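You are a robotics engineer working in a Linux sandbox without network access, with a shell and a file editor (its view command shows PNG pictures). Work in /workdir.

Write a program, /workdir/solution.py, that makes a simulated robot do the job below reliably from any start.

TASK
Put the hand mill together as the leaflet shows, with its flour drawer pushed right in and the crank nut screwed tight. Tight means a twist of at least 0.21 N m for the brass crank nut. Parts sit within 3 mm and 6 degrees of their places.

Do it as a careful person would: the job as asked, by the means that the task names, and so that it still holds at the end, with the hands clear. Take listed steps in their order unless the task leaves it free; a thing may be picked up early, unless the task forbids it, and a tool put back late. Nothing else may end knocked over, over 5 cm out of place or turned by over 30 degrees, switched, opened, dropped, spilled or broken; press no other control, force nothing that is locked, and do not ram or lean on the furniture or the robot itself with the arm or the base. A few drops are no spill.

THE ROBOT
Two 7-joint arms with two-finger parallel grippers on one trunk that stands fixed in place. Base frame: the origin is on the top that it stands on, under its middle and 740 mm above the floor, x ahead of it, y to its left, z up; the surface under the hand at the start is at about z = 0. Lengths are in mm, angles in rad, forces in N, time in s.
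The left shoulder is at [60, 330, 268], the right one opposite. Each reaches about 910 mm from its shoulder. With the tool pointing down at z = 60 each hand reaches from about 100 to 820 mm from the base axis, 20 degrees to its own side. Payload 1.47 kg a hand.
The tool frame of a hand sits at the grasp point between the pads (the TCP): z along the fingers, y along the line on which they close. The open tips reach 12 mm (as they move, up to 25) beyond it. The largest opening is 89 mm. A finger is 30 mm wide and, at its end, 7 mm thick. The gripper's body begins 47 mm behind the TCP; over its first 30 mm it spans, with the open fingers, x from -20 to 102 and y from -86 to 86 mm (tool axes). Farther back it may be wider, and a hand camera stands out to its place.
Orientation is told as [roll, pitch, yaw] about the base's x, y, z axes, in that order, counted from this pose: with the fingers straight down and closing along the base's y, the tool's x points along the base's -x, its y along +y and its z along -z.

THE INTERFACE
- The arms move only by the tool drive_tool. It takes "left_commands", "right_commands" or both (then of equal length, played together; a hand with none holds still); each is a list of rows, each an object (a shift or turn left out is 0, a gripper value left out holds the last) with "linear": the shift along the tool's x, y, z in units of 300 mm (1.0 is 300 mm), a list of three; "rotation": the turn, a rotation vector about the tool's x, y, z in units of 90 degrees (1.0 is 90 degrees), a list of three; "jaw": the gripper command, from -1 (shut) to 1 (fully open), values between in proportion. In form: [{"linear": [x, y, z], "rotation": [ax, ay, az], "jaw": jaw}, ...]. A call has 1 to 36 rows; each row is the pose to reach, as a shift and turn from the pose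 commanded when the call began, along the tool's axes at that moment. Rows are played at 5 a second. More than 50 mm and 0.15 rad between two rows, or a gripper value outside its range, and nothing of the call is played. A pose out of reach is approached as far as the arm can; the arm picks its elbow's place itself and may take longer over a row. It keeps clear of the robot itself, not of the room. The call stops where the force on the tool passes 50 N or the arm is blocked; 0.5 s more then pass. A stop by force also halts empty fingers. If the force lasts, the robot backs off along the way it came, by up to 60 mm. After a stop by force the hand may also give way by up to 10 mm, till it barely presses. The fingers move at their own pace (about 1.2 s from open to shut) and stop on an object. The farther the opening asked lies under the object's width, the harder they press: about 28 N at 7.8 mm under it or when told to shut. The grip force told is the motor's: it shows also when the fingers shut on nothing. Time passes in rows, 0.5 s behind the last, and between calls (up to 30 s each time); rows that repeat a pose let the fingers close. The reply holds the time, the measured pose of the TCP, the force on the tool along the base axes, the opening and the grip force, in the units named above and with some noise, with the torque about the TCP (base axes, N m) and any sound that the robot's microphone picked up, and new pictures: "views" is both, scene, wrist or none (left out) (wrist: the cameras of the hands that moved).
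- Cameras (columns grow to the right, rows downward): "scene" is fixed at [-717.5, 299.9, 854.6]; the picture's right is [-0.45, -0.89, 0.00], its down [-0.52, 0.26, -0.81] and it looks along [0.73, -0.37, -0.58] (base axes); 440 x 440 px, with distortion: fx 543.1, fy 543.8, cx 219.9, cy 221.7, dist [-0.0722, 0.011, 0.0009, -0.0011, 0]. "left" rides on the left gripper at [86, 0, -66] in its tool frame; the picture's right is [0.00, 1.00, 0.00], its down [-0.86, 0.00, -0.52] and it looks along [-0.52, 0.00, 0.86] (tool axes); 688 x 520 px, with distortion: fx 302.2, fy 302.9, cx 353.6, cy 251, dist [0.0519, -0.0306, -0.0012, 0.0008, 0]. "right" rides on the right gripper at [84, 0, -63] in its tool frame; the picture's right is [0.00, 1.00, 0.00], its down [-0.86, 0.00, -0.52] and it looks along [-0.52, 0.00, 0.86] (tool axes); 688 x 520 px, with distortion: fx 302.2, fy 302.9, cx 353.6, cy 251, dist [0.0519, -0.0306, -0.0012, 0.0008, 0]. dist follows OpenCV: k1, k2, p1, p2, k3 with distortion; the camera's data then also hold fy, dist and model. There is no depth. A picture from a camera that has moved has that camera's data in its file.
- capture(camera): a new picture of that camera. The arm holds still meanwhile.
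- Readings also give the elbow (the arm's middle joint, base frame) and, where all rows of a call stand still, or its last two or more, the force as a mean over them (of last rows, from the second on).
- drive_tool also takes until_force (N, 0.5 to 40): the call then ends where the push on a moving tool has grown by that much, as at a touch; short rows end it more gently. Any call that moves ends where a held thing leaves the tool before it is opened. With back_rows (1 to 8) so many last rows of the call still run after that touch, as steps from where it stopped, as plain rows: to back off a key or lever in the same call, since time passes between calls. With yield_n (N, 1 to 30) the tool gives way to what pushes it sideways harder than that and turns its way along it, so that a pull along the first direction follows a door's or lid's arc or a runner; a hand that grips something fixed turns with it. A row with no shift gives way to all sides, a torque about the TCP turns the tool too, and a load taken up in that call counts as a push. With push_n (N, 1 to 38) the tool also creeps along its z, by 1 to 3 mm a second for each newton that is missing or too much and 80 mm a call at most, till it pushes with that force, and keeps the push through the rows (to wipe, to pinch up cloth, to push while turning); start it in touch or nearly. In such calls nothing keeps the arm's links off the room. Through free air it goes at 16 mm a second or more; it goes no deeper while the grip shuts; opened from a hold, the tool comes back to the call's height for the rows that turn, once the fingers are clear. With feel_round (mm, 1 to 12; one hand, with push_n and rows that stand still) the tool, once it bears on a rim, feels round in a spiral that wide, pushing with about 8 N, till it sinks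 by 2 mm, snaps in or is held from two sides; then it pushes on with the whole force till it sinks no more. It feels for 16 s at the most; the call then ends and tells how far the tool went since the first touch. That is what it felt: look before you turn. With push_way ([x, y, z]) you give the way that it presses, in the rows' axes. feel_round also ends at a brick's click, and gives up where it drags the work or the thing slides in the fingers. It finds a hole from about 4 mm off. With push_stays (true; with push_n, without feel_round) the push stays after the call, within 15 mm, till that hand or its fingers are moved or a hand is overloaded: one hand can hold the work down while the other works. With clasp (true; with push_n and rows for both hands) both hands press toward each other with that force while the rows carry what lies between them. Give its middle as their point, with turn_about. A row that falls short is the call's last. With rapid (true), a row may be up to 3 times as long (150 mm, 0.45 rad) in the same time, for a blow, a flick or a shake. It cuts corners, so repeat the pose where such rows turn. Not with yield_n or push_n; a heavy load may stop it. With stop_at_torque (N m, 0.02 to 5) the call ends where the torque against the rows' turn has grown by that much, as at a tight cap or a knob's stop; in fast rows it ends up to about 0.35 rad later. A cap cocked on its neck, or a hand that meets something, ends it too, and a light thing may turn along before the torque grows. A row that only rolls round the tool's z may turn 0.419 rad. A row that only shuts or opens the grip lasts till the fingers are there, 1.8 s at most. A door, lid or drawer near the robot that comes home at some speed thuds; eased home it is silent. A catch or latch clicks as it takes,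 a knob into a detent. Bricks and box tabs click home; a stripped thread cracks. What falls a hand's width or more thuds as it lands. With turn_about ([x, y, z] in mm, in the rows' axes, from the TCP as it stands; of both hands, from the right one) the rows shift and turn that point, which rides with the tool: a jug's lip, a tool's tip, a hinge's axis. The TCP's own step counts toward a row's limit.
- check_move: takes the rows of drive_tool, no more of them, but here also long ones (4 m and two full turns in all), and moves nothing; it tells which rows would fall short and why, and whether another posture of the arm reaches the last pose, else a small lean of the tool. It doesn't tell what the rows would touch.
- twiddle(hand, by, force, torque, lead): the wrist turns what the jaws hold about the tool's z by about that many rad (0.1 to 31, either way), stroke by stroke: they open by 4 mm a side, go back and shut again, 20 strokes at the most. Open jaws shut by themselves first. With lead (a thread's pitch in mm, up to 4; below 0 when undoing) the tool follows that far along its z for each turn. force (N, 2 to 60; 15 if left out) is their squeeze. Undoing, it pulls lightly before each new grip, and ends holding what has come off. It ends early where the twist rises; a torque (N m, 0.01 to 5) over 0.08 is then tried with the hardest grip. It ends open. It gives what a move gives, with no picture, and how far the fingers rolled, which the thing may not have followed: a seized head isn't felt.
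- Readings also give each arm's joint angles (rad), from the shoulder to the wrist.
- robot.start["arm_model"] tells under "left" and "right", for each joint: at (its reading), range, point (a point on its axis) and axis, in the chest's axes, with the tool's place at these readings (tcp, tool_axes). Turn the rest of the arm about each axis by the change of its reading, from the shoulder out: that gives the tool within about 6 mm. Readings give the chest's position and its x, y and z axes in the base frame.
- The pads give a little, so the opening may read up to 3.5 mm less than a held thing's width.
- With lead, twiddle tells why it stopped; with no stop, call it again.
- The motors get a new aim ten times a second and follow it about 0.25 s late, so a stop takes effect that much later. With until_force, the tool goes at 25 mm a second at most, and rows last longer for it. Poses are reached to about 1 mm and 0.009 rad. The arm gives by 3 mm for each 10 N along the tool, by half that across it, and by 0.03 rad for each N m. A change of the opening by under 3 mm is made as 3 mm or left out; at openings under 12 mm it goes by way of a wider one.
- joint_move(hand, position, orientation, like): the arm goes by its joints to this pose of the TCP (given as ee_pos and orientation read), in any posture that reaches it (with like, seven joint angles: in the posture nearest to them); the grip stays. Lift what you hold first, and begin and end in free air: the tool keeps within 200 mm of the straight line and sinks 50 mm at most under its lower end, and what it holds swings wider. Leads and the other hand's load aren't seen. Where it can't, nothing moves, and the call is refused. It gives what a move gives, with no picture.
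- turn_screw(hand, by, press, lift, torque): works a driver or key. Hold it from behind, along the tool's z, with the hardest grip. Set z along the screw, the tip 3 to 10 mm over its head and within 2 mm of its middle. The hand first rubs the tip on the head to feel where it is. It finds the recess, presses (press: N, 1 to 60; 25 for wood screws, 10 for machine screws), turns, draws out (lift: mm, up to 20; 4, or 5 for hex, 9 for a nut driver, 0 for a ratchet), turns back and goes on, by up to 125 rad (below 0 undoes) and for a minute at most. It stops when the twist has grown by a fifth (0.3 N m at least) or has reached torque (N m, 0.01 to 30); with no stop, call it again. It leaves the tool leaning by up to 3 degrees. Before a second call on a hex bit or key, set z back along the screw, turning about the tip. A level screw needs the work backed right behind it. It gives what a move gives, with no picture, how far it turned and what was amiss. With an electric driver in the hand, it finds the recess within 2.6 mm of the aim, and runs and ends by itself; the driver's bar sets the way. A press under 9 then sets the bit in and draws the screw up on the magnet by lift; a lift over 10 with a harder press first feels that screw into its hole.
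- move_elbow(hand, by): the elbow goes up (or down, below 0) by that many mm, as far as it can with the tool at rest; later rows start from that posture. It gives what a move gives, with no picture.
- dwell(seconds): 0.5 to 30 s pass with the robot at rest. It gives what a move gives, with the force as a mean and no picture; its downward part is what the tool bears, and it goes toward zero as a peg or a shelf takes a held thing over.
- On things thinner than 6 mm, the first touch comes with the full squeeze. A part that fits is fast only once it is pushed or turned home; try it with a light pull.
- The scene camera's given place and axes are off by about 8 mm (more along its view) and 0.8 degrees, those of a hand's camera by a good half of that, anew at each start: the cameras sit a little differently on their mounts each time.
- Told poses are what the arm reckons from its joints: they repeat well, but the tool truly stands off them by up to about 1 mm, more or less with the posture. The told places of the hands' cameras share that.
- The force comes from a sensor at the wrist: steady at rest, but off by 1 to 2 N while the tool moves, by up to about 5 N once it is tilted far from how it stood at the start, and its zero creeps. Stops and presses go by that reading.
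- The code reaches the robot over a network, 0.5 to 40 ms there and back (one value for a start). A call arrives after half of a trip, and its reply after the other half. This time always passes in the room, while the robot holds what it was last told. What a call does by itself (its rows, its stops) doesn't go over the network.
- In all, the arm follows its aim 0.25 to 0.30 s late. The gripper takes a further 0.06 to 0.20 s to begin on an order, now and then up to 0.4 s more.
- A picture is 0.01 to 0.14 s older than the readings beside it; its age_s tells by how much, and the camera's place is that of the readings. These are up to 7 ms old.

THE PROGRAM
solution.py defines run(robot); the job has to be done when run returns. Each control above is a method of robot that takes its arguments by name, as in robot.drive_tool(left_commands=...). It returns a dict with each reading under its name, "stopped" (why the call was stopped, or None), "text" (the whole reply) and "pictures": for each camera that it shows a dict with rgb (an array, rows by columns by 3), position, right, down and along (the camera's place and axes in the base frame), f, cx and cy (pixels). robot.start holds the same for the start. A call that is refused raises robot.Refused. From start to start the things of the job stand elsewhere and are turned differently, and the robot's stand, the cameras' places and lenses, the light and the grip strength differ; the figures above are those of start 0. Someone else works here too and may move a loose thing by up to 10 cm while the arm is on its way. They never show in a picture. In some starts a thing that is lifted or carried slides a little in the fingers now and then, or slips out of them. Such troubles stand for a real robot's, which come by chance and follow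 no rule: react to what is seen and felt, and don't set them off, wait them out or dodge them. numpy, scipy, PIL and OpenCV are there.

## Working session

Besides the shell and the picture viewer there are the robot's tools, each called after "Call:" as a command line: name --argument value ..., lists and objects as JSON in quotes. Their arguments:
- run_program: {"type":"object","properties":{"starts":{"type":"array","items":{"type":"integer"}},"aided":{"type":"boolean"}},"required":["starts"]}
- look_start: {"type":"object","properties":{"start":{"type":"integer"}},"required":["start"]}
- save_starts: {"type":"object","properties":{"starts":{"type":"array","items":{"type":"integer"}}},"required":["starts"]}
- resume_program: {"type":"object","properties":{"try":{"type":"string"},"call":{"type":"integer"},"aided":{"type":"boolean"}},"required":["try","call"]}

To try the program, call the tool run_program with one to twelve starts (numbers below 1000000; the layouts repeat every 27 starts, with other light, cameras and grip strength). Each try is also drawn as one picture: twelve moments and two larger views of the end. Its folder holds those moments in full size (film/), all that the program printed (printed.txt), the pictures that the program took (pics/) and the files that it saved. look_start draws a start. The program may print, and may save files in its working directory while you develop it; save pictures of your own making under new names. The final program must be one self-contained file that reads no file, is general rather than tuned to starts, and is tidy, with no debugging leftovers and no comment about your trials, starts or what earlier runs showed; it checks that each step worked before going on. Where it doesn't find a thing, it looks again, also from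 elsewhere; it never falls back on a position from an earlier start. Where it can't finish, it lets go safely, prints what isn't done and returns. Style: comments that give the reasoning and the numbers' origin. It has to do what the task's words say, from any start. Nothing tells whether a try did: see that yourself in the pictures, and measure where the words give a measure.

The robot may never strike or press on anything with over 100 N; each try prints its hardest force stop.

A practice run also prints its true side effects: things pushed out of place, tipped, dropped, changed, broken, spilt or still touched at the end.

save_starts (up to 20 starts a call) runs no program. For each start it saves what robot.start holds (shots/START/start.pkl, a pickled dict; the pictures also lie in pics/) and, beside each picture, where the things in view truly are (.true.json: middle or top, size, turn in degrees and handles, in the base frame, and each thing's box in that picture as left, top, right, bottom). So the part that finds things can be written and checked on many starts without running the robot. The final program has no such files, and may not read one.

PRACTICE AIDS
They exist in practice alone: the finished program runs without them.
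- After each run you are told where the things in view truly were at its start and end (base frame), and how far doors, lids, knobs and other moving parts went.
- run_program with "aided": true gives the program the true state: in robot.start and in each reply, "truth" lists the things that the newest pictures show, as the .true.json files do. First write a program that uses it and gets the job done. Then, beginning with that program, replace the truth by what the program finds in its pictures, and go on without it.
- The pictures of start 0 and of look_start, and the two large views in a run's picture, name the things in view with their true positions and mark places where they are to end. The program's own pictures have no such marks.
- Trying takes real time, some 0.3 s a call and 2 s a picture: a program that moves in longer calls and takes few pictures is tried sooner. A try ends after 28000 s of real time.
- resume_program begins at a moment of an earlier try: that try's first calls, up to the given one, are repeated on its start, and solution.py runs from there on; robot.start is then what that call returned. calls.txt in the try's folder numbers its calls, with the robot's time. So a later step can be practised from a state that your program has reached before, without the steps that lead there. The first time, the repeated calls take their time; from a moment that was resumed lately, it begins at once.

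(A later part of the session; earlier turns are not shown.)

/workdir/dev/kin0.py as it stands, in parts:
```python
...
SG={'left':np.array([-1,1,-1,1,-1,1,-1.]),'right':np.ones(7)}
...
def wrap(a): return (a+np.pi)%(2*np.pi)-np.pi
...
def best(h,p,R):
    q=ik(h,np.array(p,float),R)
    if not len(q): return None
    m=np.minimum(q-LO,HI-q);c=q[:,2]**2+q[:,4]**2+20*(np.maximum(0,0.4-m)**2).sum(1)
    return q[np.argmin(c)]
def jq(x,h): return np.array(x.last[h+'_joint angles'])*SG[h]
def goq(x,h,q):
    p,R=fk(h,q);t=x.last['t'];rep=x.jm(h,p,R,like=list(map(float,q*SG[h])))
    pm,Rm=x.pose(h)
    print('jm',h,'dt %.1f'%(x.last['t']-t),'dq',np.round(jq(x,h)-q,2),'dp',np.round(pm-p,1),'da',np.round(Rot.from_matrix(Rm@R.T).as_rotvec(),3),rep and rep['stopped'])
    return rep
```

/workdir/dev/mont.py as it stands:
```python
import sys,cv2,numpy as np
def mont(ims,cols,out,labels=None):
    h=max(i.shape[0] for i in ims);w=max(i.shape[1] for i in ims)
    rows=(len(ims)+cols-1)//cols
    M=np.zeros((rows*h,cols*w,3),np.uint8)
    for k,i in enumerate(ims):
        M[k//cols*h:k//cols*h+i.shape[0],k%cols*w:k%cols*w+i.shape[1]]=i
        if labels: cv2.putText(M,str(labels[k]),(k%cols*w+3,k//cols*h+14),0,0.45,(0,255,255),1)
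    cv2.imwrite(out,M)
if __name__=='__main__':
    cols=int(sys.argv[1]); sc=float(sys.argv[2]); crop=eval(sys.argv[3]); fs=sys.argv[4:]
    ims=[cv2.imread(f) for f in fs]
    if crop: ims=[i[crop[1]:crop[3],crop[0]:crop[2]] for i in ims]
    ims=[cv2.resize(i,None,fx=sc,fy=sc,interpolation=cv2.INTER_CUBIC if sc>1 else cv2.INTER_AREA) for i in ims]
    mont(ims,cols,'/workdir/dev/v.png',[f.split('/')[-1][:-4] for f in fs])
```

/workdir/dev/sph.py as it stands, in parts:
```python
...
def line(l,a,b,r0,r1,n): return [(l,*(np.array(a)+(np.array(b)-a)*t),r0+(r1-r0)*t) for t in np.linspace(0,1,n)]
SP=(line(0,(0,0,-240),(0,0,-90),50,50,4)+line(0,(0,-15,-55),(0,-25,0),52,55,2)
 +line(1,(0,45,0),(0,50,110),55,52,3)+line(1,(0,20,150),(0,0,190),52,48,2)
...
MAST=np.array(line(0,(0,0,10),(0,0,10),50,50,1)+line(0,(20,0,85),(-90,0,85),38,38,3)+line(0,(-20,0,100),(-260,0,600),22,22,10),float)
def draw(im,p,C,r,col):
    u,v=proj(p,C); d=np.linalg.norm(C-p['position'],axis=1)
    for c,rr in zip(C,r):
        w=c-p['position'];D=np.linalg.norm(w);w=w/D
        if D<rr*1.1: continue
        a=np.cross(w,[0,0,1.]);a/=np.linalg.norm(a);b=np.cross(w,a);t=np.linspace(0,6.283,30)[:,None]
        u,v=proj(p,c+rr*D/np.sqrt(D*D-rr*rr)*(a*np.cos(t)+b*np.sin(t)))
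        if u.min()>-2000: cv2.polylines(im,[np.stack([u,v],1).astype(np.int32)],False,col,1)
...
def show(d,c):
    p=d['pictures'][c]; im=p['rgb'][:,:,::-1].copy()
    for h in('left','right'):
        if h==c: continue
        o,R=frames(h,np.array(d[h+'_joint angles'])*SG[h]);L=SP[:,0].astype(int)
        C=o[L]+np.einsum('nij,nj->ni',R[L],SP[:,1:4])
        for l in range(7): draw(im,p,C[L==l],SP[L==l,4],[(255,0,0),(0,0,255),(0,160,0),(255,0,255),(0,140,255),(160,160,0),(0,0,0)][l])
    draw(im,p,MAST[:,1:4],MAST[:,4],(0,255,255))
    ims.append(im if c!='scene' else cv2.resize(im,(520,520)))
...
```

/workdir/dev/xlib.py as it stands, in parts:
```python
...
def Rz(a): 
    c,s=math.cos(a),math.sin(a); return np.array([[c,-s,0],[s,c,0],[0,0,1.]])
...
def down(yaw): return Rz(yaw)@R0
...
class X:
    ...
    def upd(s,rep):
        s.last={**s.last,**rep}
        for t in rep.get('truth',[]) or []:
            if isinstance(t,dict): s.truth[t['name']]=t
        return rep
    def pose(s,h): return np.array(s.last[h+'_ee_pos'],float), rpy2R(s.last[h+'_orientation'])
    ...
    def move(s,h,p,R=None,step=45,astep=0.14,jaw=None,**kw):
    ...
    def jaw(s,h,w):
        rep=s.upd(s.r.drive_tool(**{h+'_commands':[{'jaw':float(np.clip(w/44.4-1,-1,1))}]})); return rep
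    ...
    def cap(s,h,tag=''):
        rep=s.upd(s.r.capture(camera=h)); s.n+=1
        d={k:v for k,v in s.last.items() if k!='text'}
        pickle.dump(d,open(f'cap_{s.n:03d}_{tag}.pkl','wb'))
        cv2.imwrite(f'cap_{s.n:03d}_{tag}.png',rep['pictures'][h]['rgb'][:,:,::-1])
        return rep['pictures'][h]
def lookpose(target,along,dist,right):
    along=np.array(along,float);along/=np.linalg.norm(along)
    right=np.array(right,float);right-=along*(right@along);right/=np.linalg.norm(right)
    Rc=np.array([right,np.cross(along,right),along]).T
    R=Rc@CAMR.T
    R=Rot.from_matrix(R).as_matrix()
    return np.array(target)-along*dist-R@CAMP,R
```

View /workdir/dev/v.png

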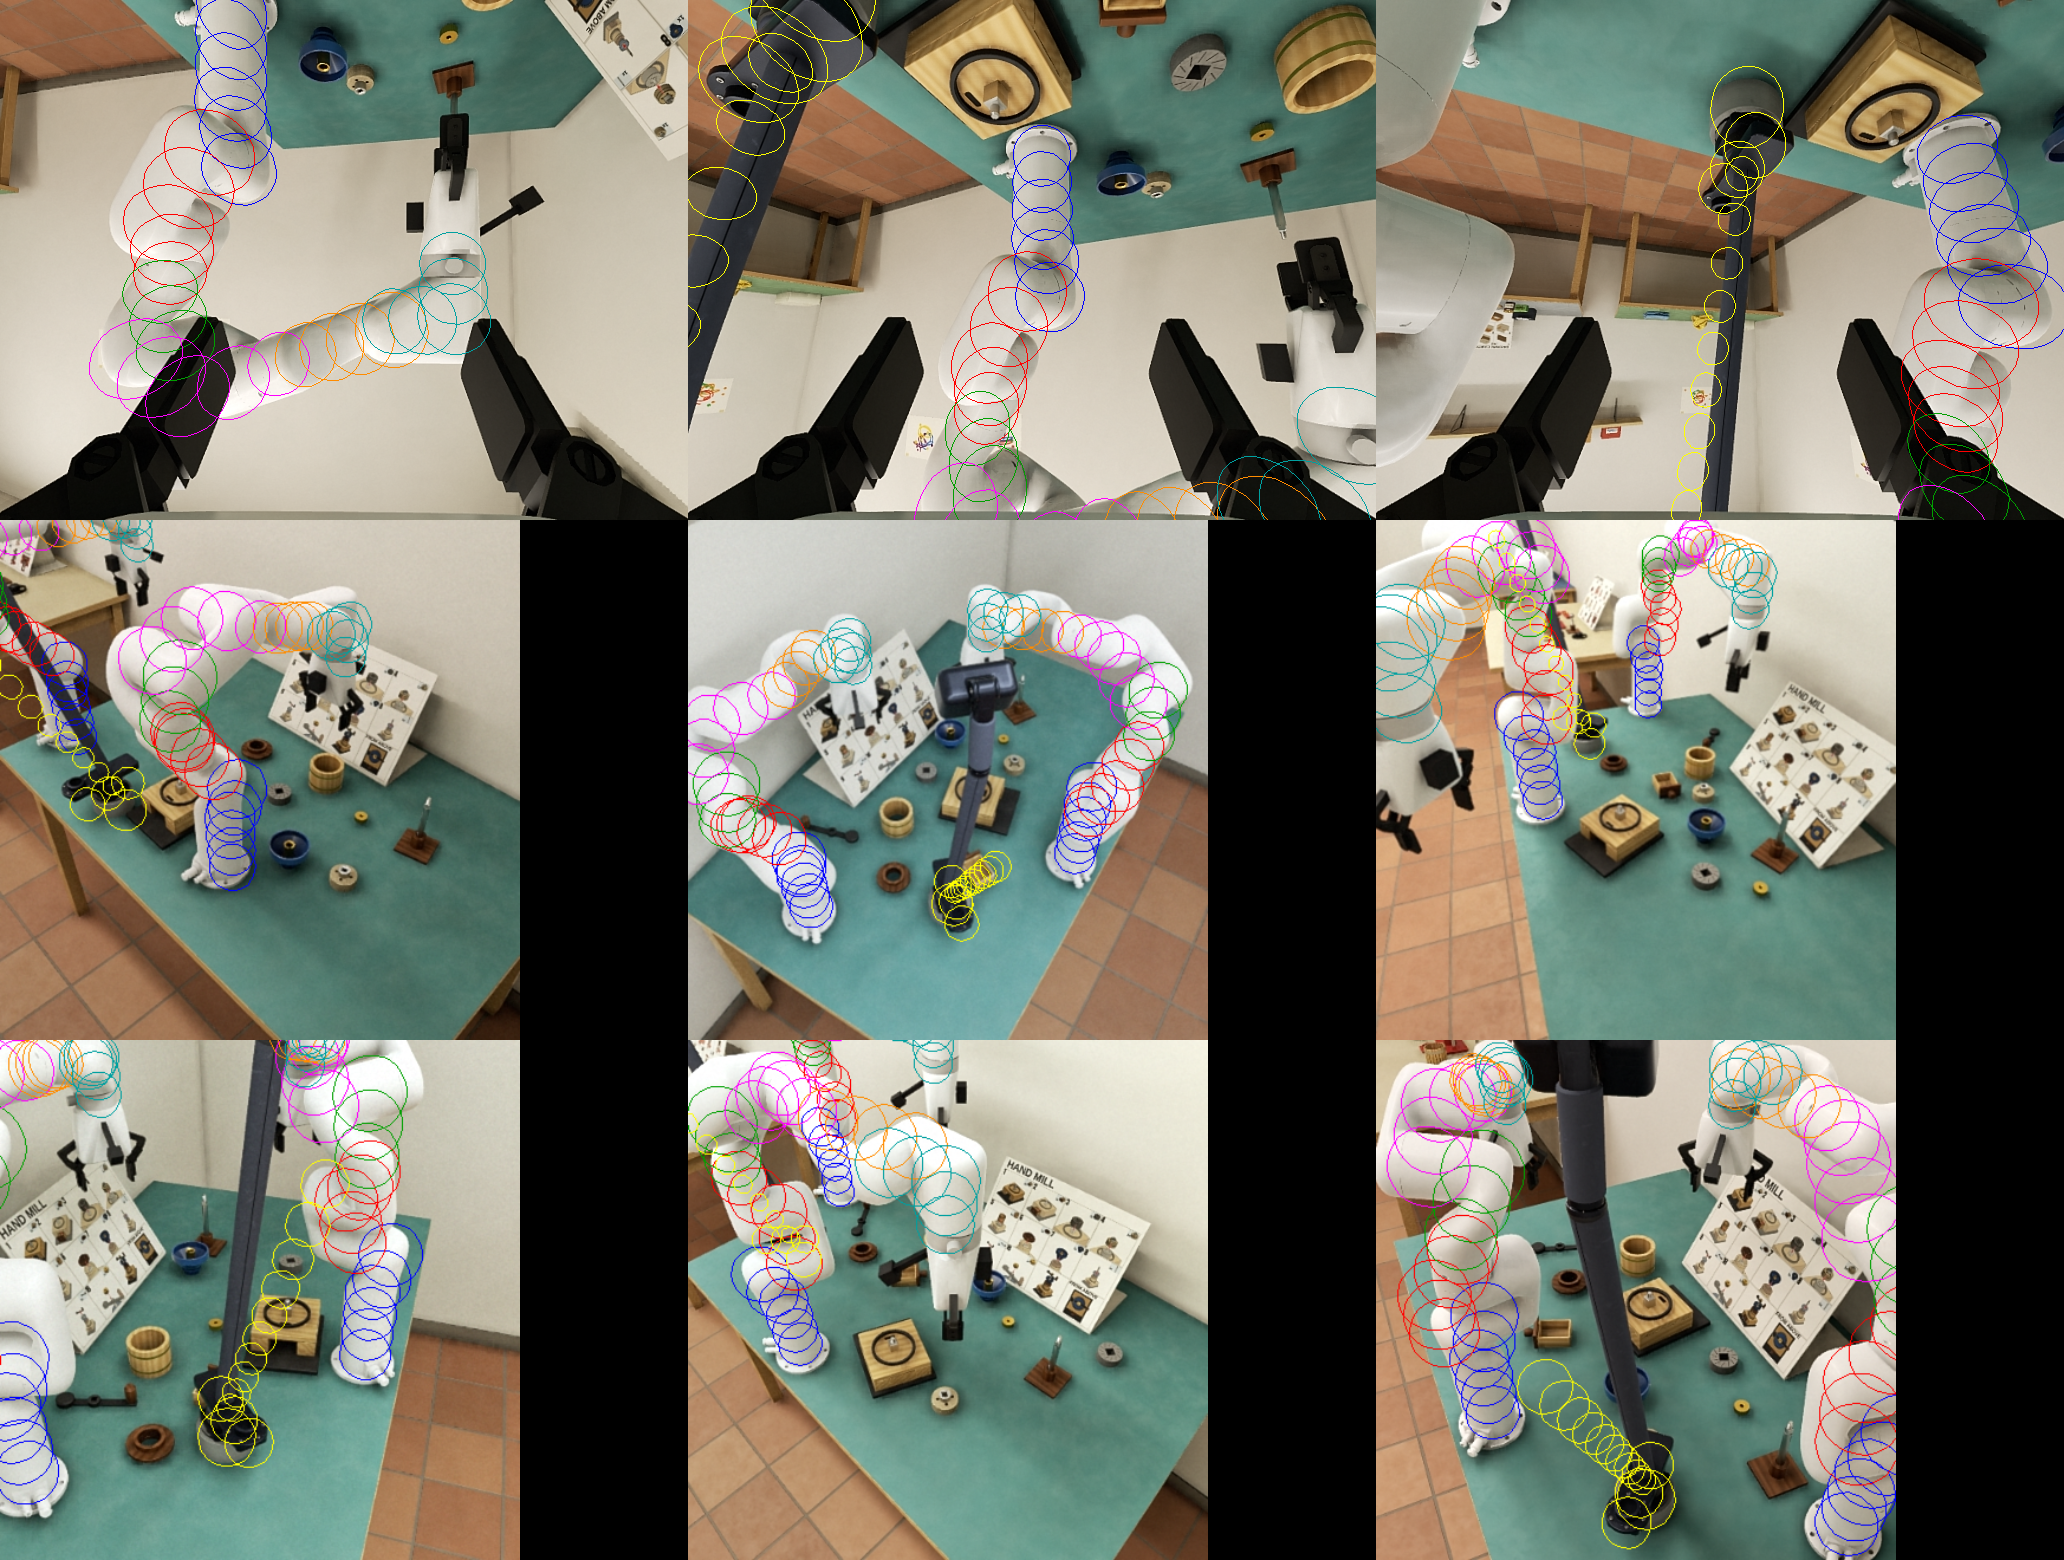

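```bash
cd /workdir; cat > dev/tri.py <<'E'
import numpy as np,cv2,pickle
def ray(p,uv):
    K=np.array([[p['f'],0,p['cx']],[0,p['fy'],p['cy']],[0,0,1]])
    x=cv2.undistortPoints(np.array([[uv]],float),K,np.array(p['dist']))[0,0]
    d=x[0]*p['right']+x[1]*p['down']+p['along']; return np.array(p['position']),d/np.linalg.norm(d)
def tri(rays):
    A=sum(np.eye(3)-np.outer(d,d) for o,d in rays); b=sum((np.eye(3)-np.outer(d,d))@o for o,d in rays); X=np.linalg.solve(A,b)
    return X,[round(float(np.linalg.norm(np.cross(X-o,d))),1) for o,d in rays]
if __name__=='__main__':
    S=lambda s:pickle.load(open(f'shots/{s}/start.pkl','rb'))['pictures']['scene']
    print(tri([ray(S(1),(178.5,144)),ray(S(7),(248,216))]))
    for p,uv in((S(7),(245,142)),(S(1),(170,10)),(S(0),(228,0)),(S(0),(192,300)),(S(1),(219,345))):
        o,d=ray(p,uv); print(o-d*o[1]/d[1])
    p=pickle.load(open('runs/007_start14/cap_008_arm.pkl','rb'))['pictures']['left']
    for uv in((110,65),(10,300),(185,35),(165,5),(30,95)): o,d=ray(p,uv); print(o-d*o[1]/d[1])
E
python3 dev/tri.py
python3 - <<'E'
s=open('/workdir/dev/sph.py').read()
a=s.index('SP=(line'); b=s.index('def draw')
s=s[:a]+'''SP=(line(0,(0,0,-240),(0,0,-90),50,50,4)+line(0,(0,-10,-50),(0,-15,0),52,52,2)
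 +line(1,(0,75,0),(0,75,135),52,52,4)+line(1,(0,10,140),(0,0,190),50,48,2)
 +line(2,(-52,0,-60),(0,10,0),48,50,3)
 +line(3,(0,-65,0),(-77,-65,115),48,46,4)+line(3,(-77,-15,130),(-77,0,180),46,42,2)
 +line(4,(0,0,-130),(0,-35,0),42,44,4)
 +line(5,(0,20,0),(-76,0,0),44,46,3)+line(5,(-76,0,45),(-76,0,80),42,40,2))
SP=np.array(SP,float)
MAST=np.array(line(0,(0,0,10),(0,0,10),50,50,1)+line(0,(15,0,100),(-90,0,100),38,38,3)+line(0,(-20,0,110),(-215,0,700),24,24,14)+line(0,(-220,-30,860),(-220,30,860),60,60,2),float)
'''+s[b:]
s=s.replace("R[L],SP[:,1:4])","R[L],SP[:,1:4]*[1,SG[h][0],1])")
open('/workdir/dev/sph.py','w').write(s)
E
python3 dev/sph.py; python3 -c "
import cv2
i=cv2.imread('/workdir/dev/v.png'); cv2.imwrite('/workdir/dev/v.png',cv2.resize(i,None,fx=.75,fy=.75,interpolation=cv2.INTER_AREA))"
```

```text
(array([-168.75896283,    0.91024473,  707.01673828]), [5.7, 5.7])
[-123.69930956    0.          823.5045164 ]
[-163.01022854    0.          837.11288709]
[-147.77528171    0.          705.0102795 ]
[ -7.60102505   0.         119.20405356]
[-54.02516753   0.         235.68008172]
[ 15.35909505   0.         119.30619238]
[-59.85721534   0.         301.86647611]
[117.35645932   0.         147.705534  ]
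[ 83.78876674   0.         100.59536047]
[-199.0672236     0.           52.96737134]
```

View /workdir/dev/v.png

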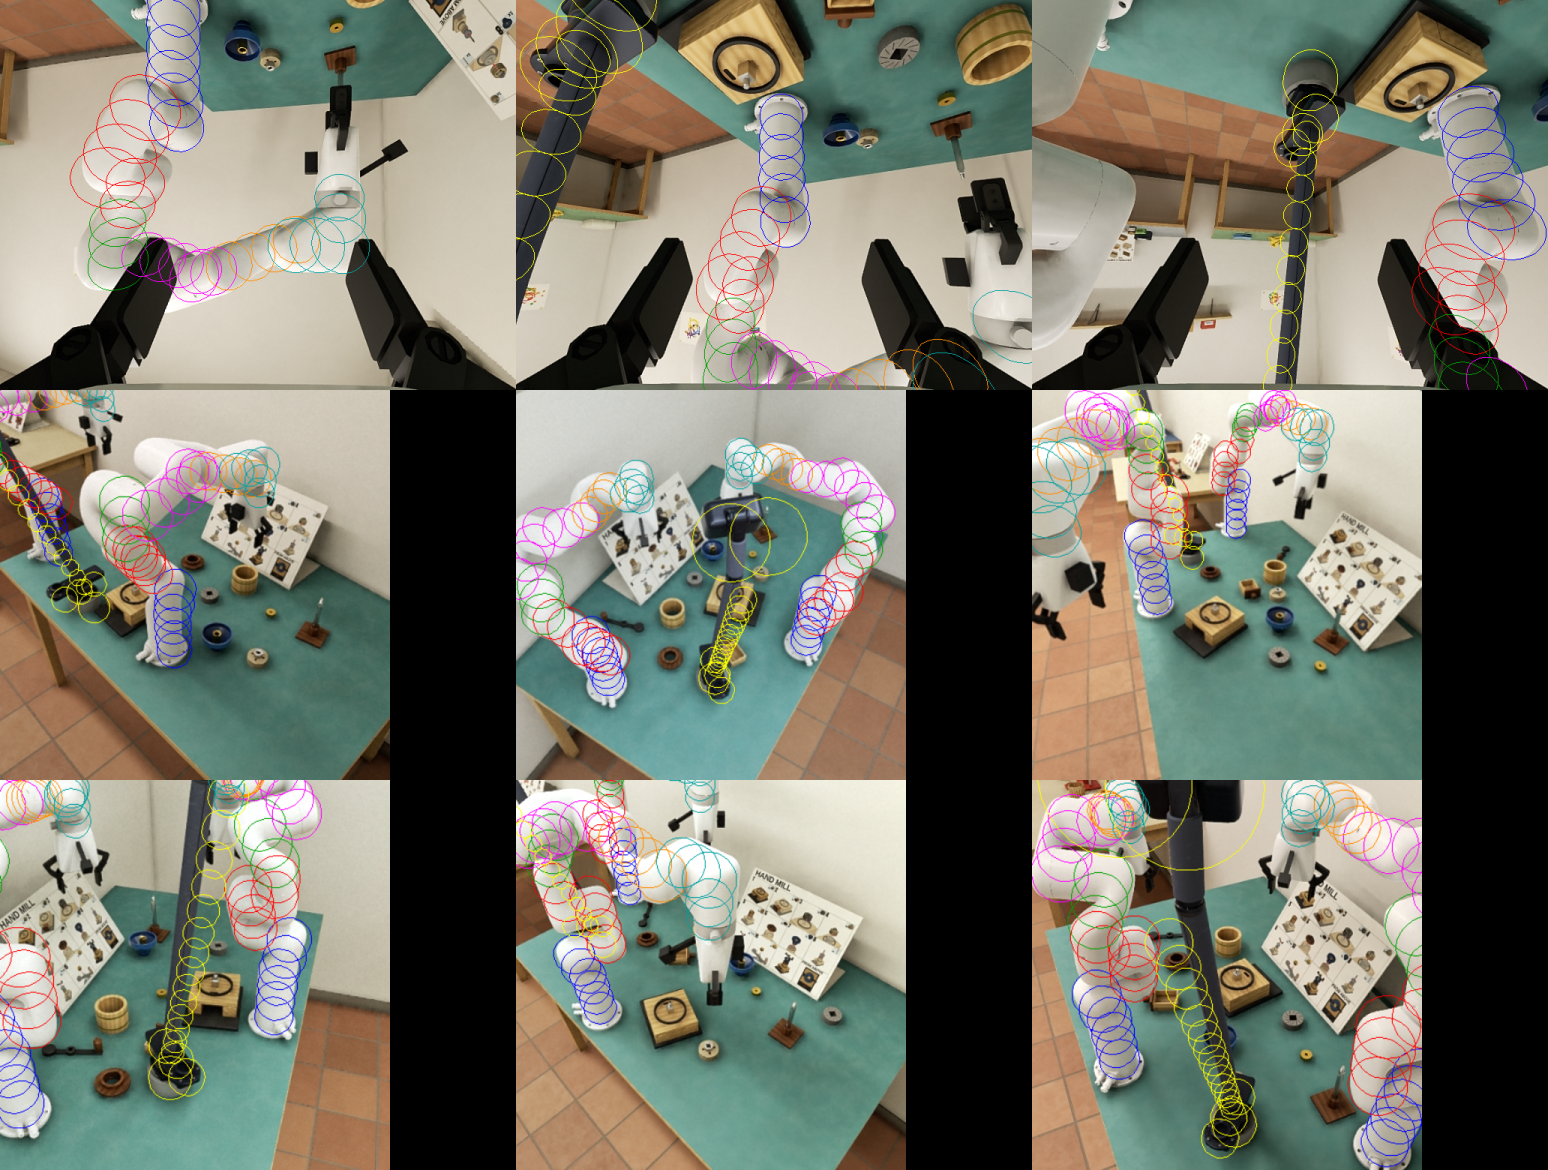

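```bash
cd /workdir; cat > dev/e4.py <<'E'
def tip(w): return np.sqrt(55**2-(w/2-8.9)**2)-30
def run(robot):
    np.set_printoptions(suppress=True,linewidth=200,precision=2)
    x=X(robot); T=dict(x.truth); h='right'
    show=np.array([330.,-150,270])
    views=[]
    for cam,tg in(([330,-10,235],[330,-150,235]),([330,-50,130],[330,-150,235])):
        al=np.array(tg,float)-cam; p,R=lookpose(np.array(cam,float),al,0,np.cross([0,0,1.],al)); views.append(best('left',p,R)); print(p,views[-1])
    away=best('left',[300,250,300],down(np.pi))
    goq(x,'left',away)
    G=[('flour drawer',54,75,10,1),('grey bed stone',57,75,4,0),('beige runner stone',58,75,4,0),('stone casing',83,89,45,0),('mill cover',53,70,19.5,0),('blue hopper',22,34,44,0),('drive shaft',14,40,100,0),('mill crank',26,50,2,2),('brass crank nut',29,50,3,0)]
    for n,w,op,zt,mode in G:
        t=T[n]; c=np.array(t['centre'],float); ty=np.radians(t['yaw']); az=np.arctan2(c[1]+330,c[0]-60)
        yaw=az+np.pi
        if mode==1: yaw=ty+np.pi/2; c=c+Rz(ty)@[0,8,0]
        if mode==2: yaw=ty; c=c+Rz(ty)@[-8,0,0]
        if mode and abs(wrap(yaw-az-np.pi))>np.pi/2: yaw+=np.pi
        top=t['foot_top_z'][1]; z=zt+tip(w); R=down(yaw)
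        if n=='blue hopper':
            goq(x,h,best(h,[300,-400,230],down(np.pi)))
        goq(x,h,best(h,[c[0],c[1],230],R)); x.jaw(h,op)
        x.move(h,[c[0],c[1],top+60],R); x.cap(h,n.split()[-2]+'_above')
        x.move(h,[c[0],c[1],z],R,until_force=8); r=x.jaw(h,0); print(n,r['right_grip_width'],r['right_grasp_force'],r['right_contact_force'])
        x.cap(h,n.split()[-2]+'_grip')
        x.move(h,[c[0],c[1],270],R); r=x.upd(robot.dwell(seconds=0.5)); print('  lifted',r['right_grip_width'],r['right_contact_force'],r['right_moment'])
        q0=jq(x,h)
        dz=20 if n!='drive shaft' else 80
        goq(x,h,best(h,show+[0,0,dz-20],down(np.pi))); x.cap(h,n.split()[-2]+'_held')
        goq(x,'left',views[0]); x.cap('left',n.split()[-2]+'_side')
        goq(x,h,best(h,show+[0,0,dz-20],down(np.pi/2+0.0))); x.cap('left',n.split()[-2]+'_side2')
        goq(x,'left',views[1]); x.cap('left',n.split()[-2]+'_below')
        goq(x,'left',views[0]); goq(x,'left',away)
        goq(x,h,q0); x.move(h,[c[0],c[1],z+45],R); x.move(h,[c[0],c[1],z-1],R,until_force=6); print('  down',x.pose(h)[0][2]-z); x.jaw(h,op); x.move(h,[c[0],c[1],230],R)
E
cat dev/xlib.py dev/kin0.py dev/e4.py | sed "s/^    print('jm'/    if not rep or rep['stopped']: print('jm'/" > solution.py; grep -A12 '^16 L' dev/lay.txt; grep -A12 '^23 L' dev/lay.txt
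```

```text
16 L [351.4, 172.4, 373.5] R [370.9, -124.8, 365.4] cam [ 117.5 -723.1  653.3] 516.5 (440, 440, 3) (520, 688, 3) 302.2 302.2 sh [60.0, 330.0, 0.0] [0.0, 0.1, 267.9]
     hand mill base [216.0, -122.0, 49.0] [150.0, 190.0, 98.0] -162.0 0
     flour drawer [247.0, 192.0, 20.0] [62.0, 100.0, 40.0] 10.0 0
     grey bed stone [384.0, -185.0, 12.0] [57.0, 57.0, 24.0] 127.0 0
     beige runner stone [373.0, -314.0, 20.0] [58.0, 58.0, 40.0] -5.0 0
     stone casing [457.0, 184.0, 33.0] [83.0, 83.0, 66.0] -87.0 0
     mill cover [449.0, 409.0, 14.0] [82.0, 82.0, 27.0] 18.0 0
     blue hopper [432.0, -42.0, 30.0] [86.0, 86.0, 60.0] -58.0 0
     drive shaft [483.0, -352.0, 80.0] [14.0, 14.0, 144.0] -76.0 0
     mill crank [601.0, 356.0, 23.0] [155.0, 36.0, 46.0] 5.0 0
     brass crank nut [508.0, -244.0, 9.0] [29.0, 29.0, 17.0] 22.0 0
     mill leaflet [652.0, 30.0, 133.0] [420.0, 193.0, 265.0] -92.0 0
     shaft holder [483.0, -352.0, 20.0] [80.0, 80.0, 40.0] -76.0 0
23 L [451.3, 102.4, 283.8] R [324.9, -218.5, 377.9] cam [-133.6 -116.9 1365. ] 543.1 (440, 440, 3) (520, 688, 3) 302.2 302.2 sh [60.0, 330.0, 0.0] [0.1, -0.1, 268.0]
     hand mill base [345.0, -119.0, 49.0] [150.0, 190.0, 98.0] -168.0 0
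     flour drawer [171.0, 31.0, 20.0] [62.0, 100.0, 40.0] -22.0 0
     grey bed stone [252.0, -361.0, 12.0] [57.0, 57.0, 24.0] -101.0 0
     beige runner stone [148.0, -108.0, 20.0] [58.0, 58.0, 40.0] -33.0 0
     stone casing [454.0, 118.0, 33.0] [83.0, 83.0, 66.0] 141.0 0
     mill cover [172.0, 161.0, 14.0] [82.0, 82.0, 27.0] -84.0 0
     blue hopper [501.0, -303.0, 30.0] [86.0, 86.0, 60.0] -103.0 0
     drive shaft [519.0, -426.0, 80.0] [14.0, 14.0, 144.0] -64.0 0
     mill crank [491.0, 266.0, 23.0] [155.0, 36.0, 46.0] -137.0 0
     brass crank nut [307.0, -433.0, 9.0] [29.0, 29.0, 17.0] -142.0 0
     mill leaflet [675.0, -43.0, 133.0] [420.0, 193.0, 265.0] -90.0 0
24 L [526.5, 89.5, 365.9] R [338.7, -315.9, 382.7] cam [-390.   -84.8  787.5] 369.8 (440, 440, 3) (520, 688, 3) 302.2 302.2 sh [60.0, 330.0, 0.0] [0.0, -0.1, 267.8]
```

Call:
run_program --starts '[21]' --aided true

```text
start 21: the program ran to its end; ended at 368 s after 218 calls; force stops 1, the hardest at 50 N; side effects: pressed on hobby wall south with the arm or base; picture: runs/008_start21/film.png
truly, at the start (base frame, mm): hand mill base middle [290.0, -289.0, 49.0], turned -39.0 degrees; flour drawer middle [183.0, -92.0, 20.0], turned 126.0 degrees; grey bed stone middle [589.0, -366.0, 12.0], turned 2.0 degrees; beige runner stone middle [593.0, -512.0, 20.0], turned -4.0 degrees; stone casing middle [421.0, -106.0, 33.0], turned -83.0 degrees; mill cover middle [285.0, 59.0, 14.0], turned 36.0 degrees; blue hopper middle [516.0, -257.0, 30.0], turned -31.0 degrees; drive shaft middle [719.0, -328.0, 80.0], turned -18.0 degrees; mill crank middle [158.0, 162.0, 23.0], turned -144.0 degrees; brass crank nut middle [423.0, -363.0, 9.0], turned -165.0 degrees; mill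 leaflet middle [591.0, 16.0, 133.0], turned -47.0 degrees
truly, at the end (base frame, mm): hand mill base middle [290.0, -289.0, 49.0], turned -39.0 degrees; flour drawer middle [149.0, -90.0, 20.0], turned 130.0 degrees; grey bed stone middle [592.0, -365.0, 12.0], turned -4.0 degrees; beige runner stone middle [624.0, -438.0, 20.0], turned 5.0 degrees; stone casing middle [459.0, -87.0, 33.0], turned -93.0 degrees; mill cover middle [38.0, 243.0, 42.0], turned -17.0 degrees; blue hopper middle [517.0, -256.0, 30.0], turned -31.0 degrees; drive shaft middle [635.0, -306.0, 11.0], turned -115.0 degrees; mill crank middle [367.0, -114.0, 16.0], turned 83.0 degrees; brass crank nut middle [422.0, -363.0, 9.0], turned -165.0 degrees; shaft holder middle [719.0, -328.0, 20.0], turned -18.0 degrees
 26. ] da [ 0.8  -0.8  -1.42] None
jm left dt 4.7 dq [ 0.34 -0.34 -0.33  0.07 -2.95  2.12  2.8 ] dp [-12.8  -3.6 -37.6] da [ 0.09 -0.19 -0.14] stopped (left hand): the arm was blocked (forearm on something outside); the commanded pose is now the measured one
jm left dt 3.1 dq [ 1.11  0.59 -1.08 -0.21 -0.48  0.75  0.58] dp [-63.8  13.  -65. ] da [ 0.43 -0.15 -0.49] stopped (right hand): the held thing left the tool; the commanded pose is now the measured one
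  down -1.6079648422388502
blue hopper 22.3 20.9 [0.1, 0.3, -0.3]
  lifted 22.3 [0.3, 0.0, -1.7] [0.01, 0.05, 0.0]
jm left dt 5.7 dq [ 0.44 -0.39 -0.41  0.06 -3.01  2.    2.98] dp [ 31.2  12.1 -39.8] da [ 0.21 -0.41 -0.01] stopped (left hand): the arm was blocked (forearm on something outside); the commanded pose is now the measured one
  down 0.34010553139680155
drive shaft 14.4 20.9 [0.3, 0.1, -0.3]
  lifted 14.4 [0.5, 0.3, -1.7] [-0.04, 0.08, 0.0]
jm left dt 5.5 dq [ 0.26 -0.19 -0.41  0.08 -3.16  2.1   3.08] dp [-48.2 -47.1  -8.5] da [-0.03 -0.2  -0.06] stopped (left hand): the arm was blocked (forearm on something outside); the commanded pose is now the measured one
move right [ 719. -328.  124.] err 37.7 0.005 stopped in row 1 (right hand): the force on the tool changed by as much as was asked; the commanded pose now lies on the row's line, as far along as the tool got [0.7, 0.2, -0.3]
  down 36.73282797887451
mill crank 24.8 20.8 [0.4, 0.2, -0.3]
  lifted 24.8 [0.0, 0.3, -1.8] [-0.03, -0.01, 0.01]
jm right dt 2.6 dq [ 0.03 -0.   -0.03 -0.   -0.01 -0.   -0.03] dp [0.7 1.1 2. ] da [ 0.   -0.01  0.04] stopped (right hand): the held thing left the tool; the commanded pose is now the measured one
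jm left dt 5.4 dq [ 0.36 -0.4  -0.31  0.   -2.93  2.22  2.79] dp [ 36.    7.4 -10.6] da [ 0.04 -0.26 -0.07] stopped (left hand): the arm was blocked (forearm on something outside); the commanded pose is now the measured one
  down -0.3469689226305377
brass crank nut 29.5 20.6 [0.3, 0.7, 0.5]
  lifted 29.5 [0.2, 0.4, -1.5] [-0.06, 0.03, 0.0]
jm left dt 6.2 dq [ 0.45 -0.34 -0.54  0.03 -2.64  1.86  2.4 ] dp [ -8.4  -1.2 -31.3] da [ 0.3  -0.2  -0.29] stopped (left hand): the arm was blocked (forearm on something outside); the commanded pose is now the measured one
move right [ 423.  -363.    26.7] err 0.7 0.003 stopped in row 2 (right hand): the force on the tool changed by as much as was asked; the commanded pose now lies on the row's line, as far along as the tool got [0.4, 0.2, -0.7]
  down -0.6141663557071837
```

```bash
cd /workdir; head -24 runs/008_start21/printed.txt | cut -c1-220; python3 dev/mont.py 6 0.95 "(180,110,520,400)" runs/008_start21/*_side.png runs/008_start21/*_side2.png
```

```text
[ 330.   -109.62  274.06] [-2.22 -0.71  1.24  2.56 -0.26  0.   -2.08]
[330.   -90.42 229.08] [ 0.25  1.15 -0.83  2.38  1.29 -1.16 -2.77]
flour drawer 55.9 20.6 [0.0, -0.4, 0.1]
  lifted 55.9 [0.0, 0.0, -0.6] [0.0, 0.0, 0.0]
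refused it found no way there; nothing moved
jm left dt 0.0 dq [ 1.91 -0.09 -1.25 -0.07  0.26  1.45  1.76] dp [-30.  359.5  26.2] da [ 0.8  -0.8  -1.42] None
jm left dt 2.1 dq [ 0.08 -0.94  0.09 -0.11 -2.23  2.45  2.29] dp [  4.4  98.1 -51.2] da [ 0.61 -0.51 -0.67] stopped (left hand): the force on the tool passed its limit at 50 N (the readings are from after the stop); the 
jm right dt 2.7 dq [-0.05  0.    0.03 -0.    0.02 -0.    0.03] dp [4.3 0.2 1.3] da [ 0.   -0.01 -0.07] stopped (right hand): the held thing left the tool; the commanded pose is now the measured one
move right [176.5 -96.7  30.9] err 32.9 0.006 stopped in row 1 (right hand): the force on the tool changed by as much as was asked; the commanded pose now lies on the row's line, as far along as the tool got [-0.2, -0.5,
  down 31.863596581973447
grey bed stone 58.0 20.7 [-0.3, 0.2, 0.6]
  lifted 58.0 [-0.1, 0.0, -1.5] [0.0, -0.01, 0.01]
refused it found no way there; nothing moved
jm left dt 0.0 dq [ 1.91 -0.09 -1.24 -0.07  0.26  1.45  1.75] dp [-30.6 359.4  26. ] da [ 0.8  -0.8  -1.42] None
jm left dt 2.2 dq [ 0.02 -1.    0.23 -0.08 -2.37  2.51  2.17] dp [ 22.8 103.1 -31. ] da [ 0.61 -0.31 -0.53] stopped (left hand): the arm was blocked (hand on something outside); the commanded pose is now the measured one
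move right [ 589.  -366.    70.4] err 89.8 0.006 stopped in row 3 (right hand): the held thing left the tool; the commanded pose is now the measured one [0.0, 0.2, -0.2]
move right [ 589.  -366.    24.4] err 22.7 0.006 stopped in row 4 (right hand): the force on the tool changed by as much as was asked; the commanded pose now lies on the row's line, as far along as the tool got [-0.3, 0.
  down 21.710896096545916
beige runner stone 57.6 21.1 [0.1, 0.1, -0.4]
move right [ 593. -512.  270.] err 2.5 0.004 None [0.1, -0.1, -2.8]
  lifted 57.6 [0.1, 0.1, -2.2] [-0.01, 0.02, 0.0]
refused it found no way there; nothing moved
jm left dt 0.0 dq [ 1.9  -0.09 -1.24 -0.07  0.26  1.45  1.76] dp [-29.7 359.6  25.4] da [ 0.8  -0.81 -1.42] None
jm left dt 4.1 dq [ 0.26 -0.3  -0.28 -0.02 -2.73  2.23  2.79] dp [-30.3 -13.4 -21.3] da [-0.03 -0.34 -0.29] stopped (left hand): the arm was blocked (forearm on something outside); the commanded pose is now the measured 
```

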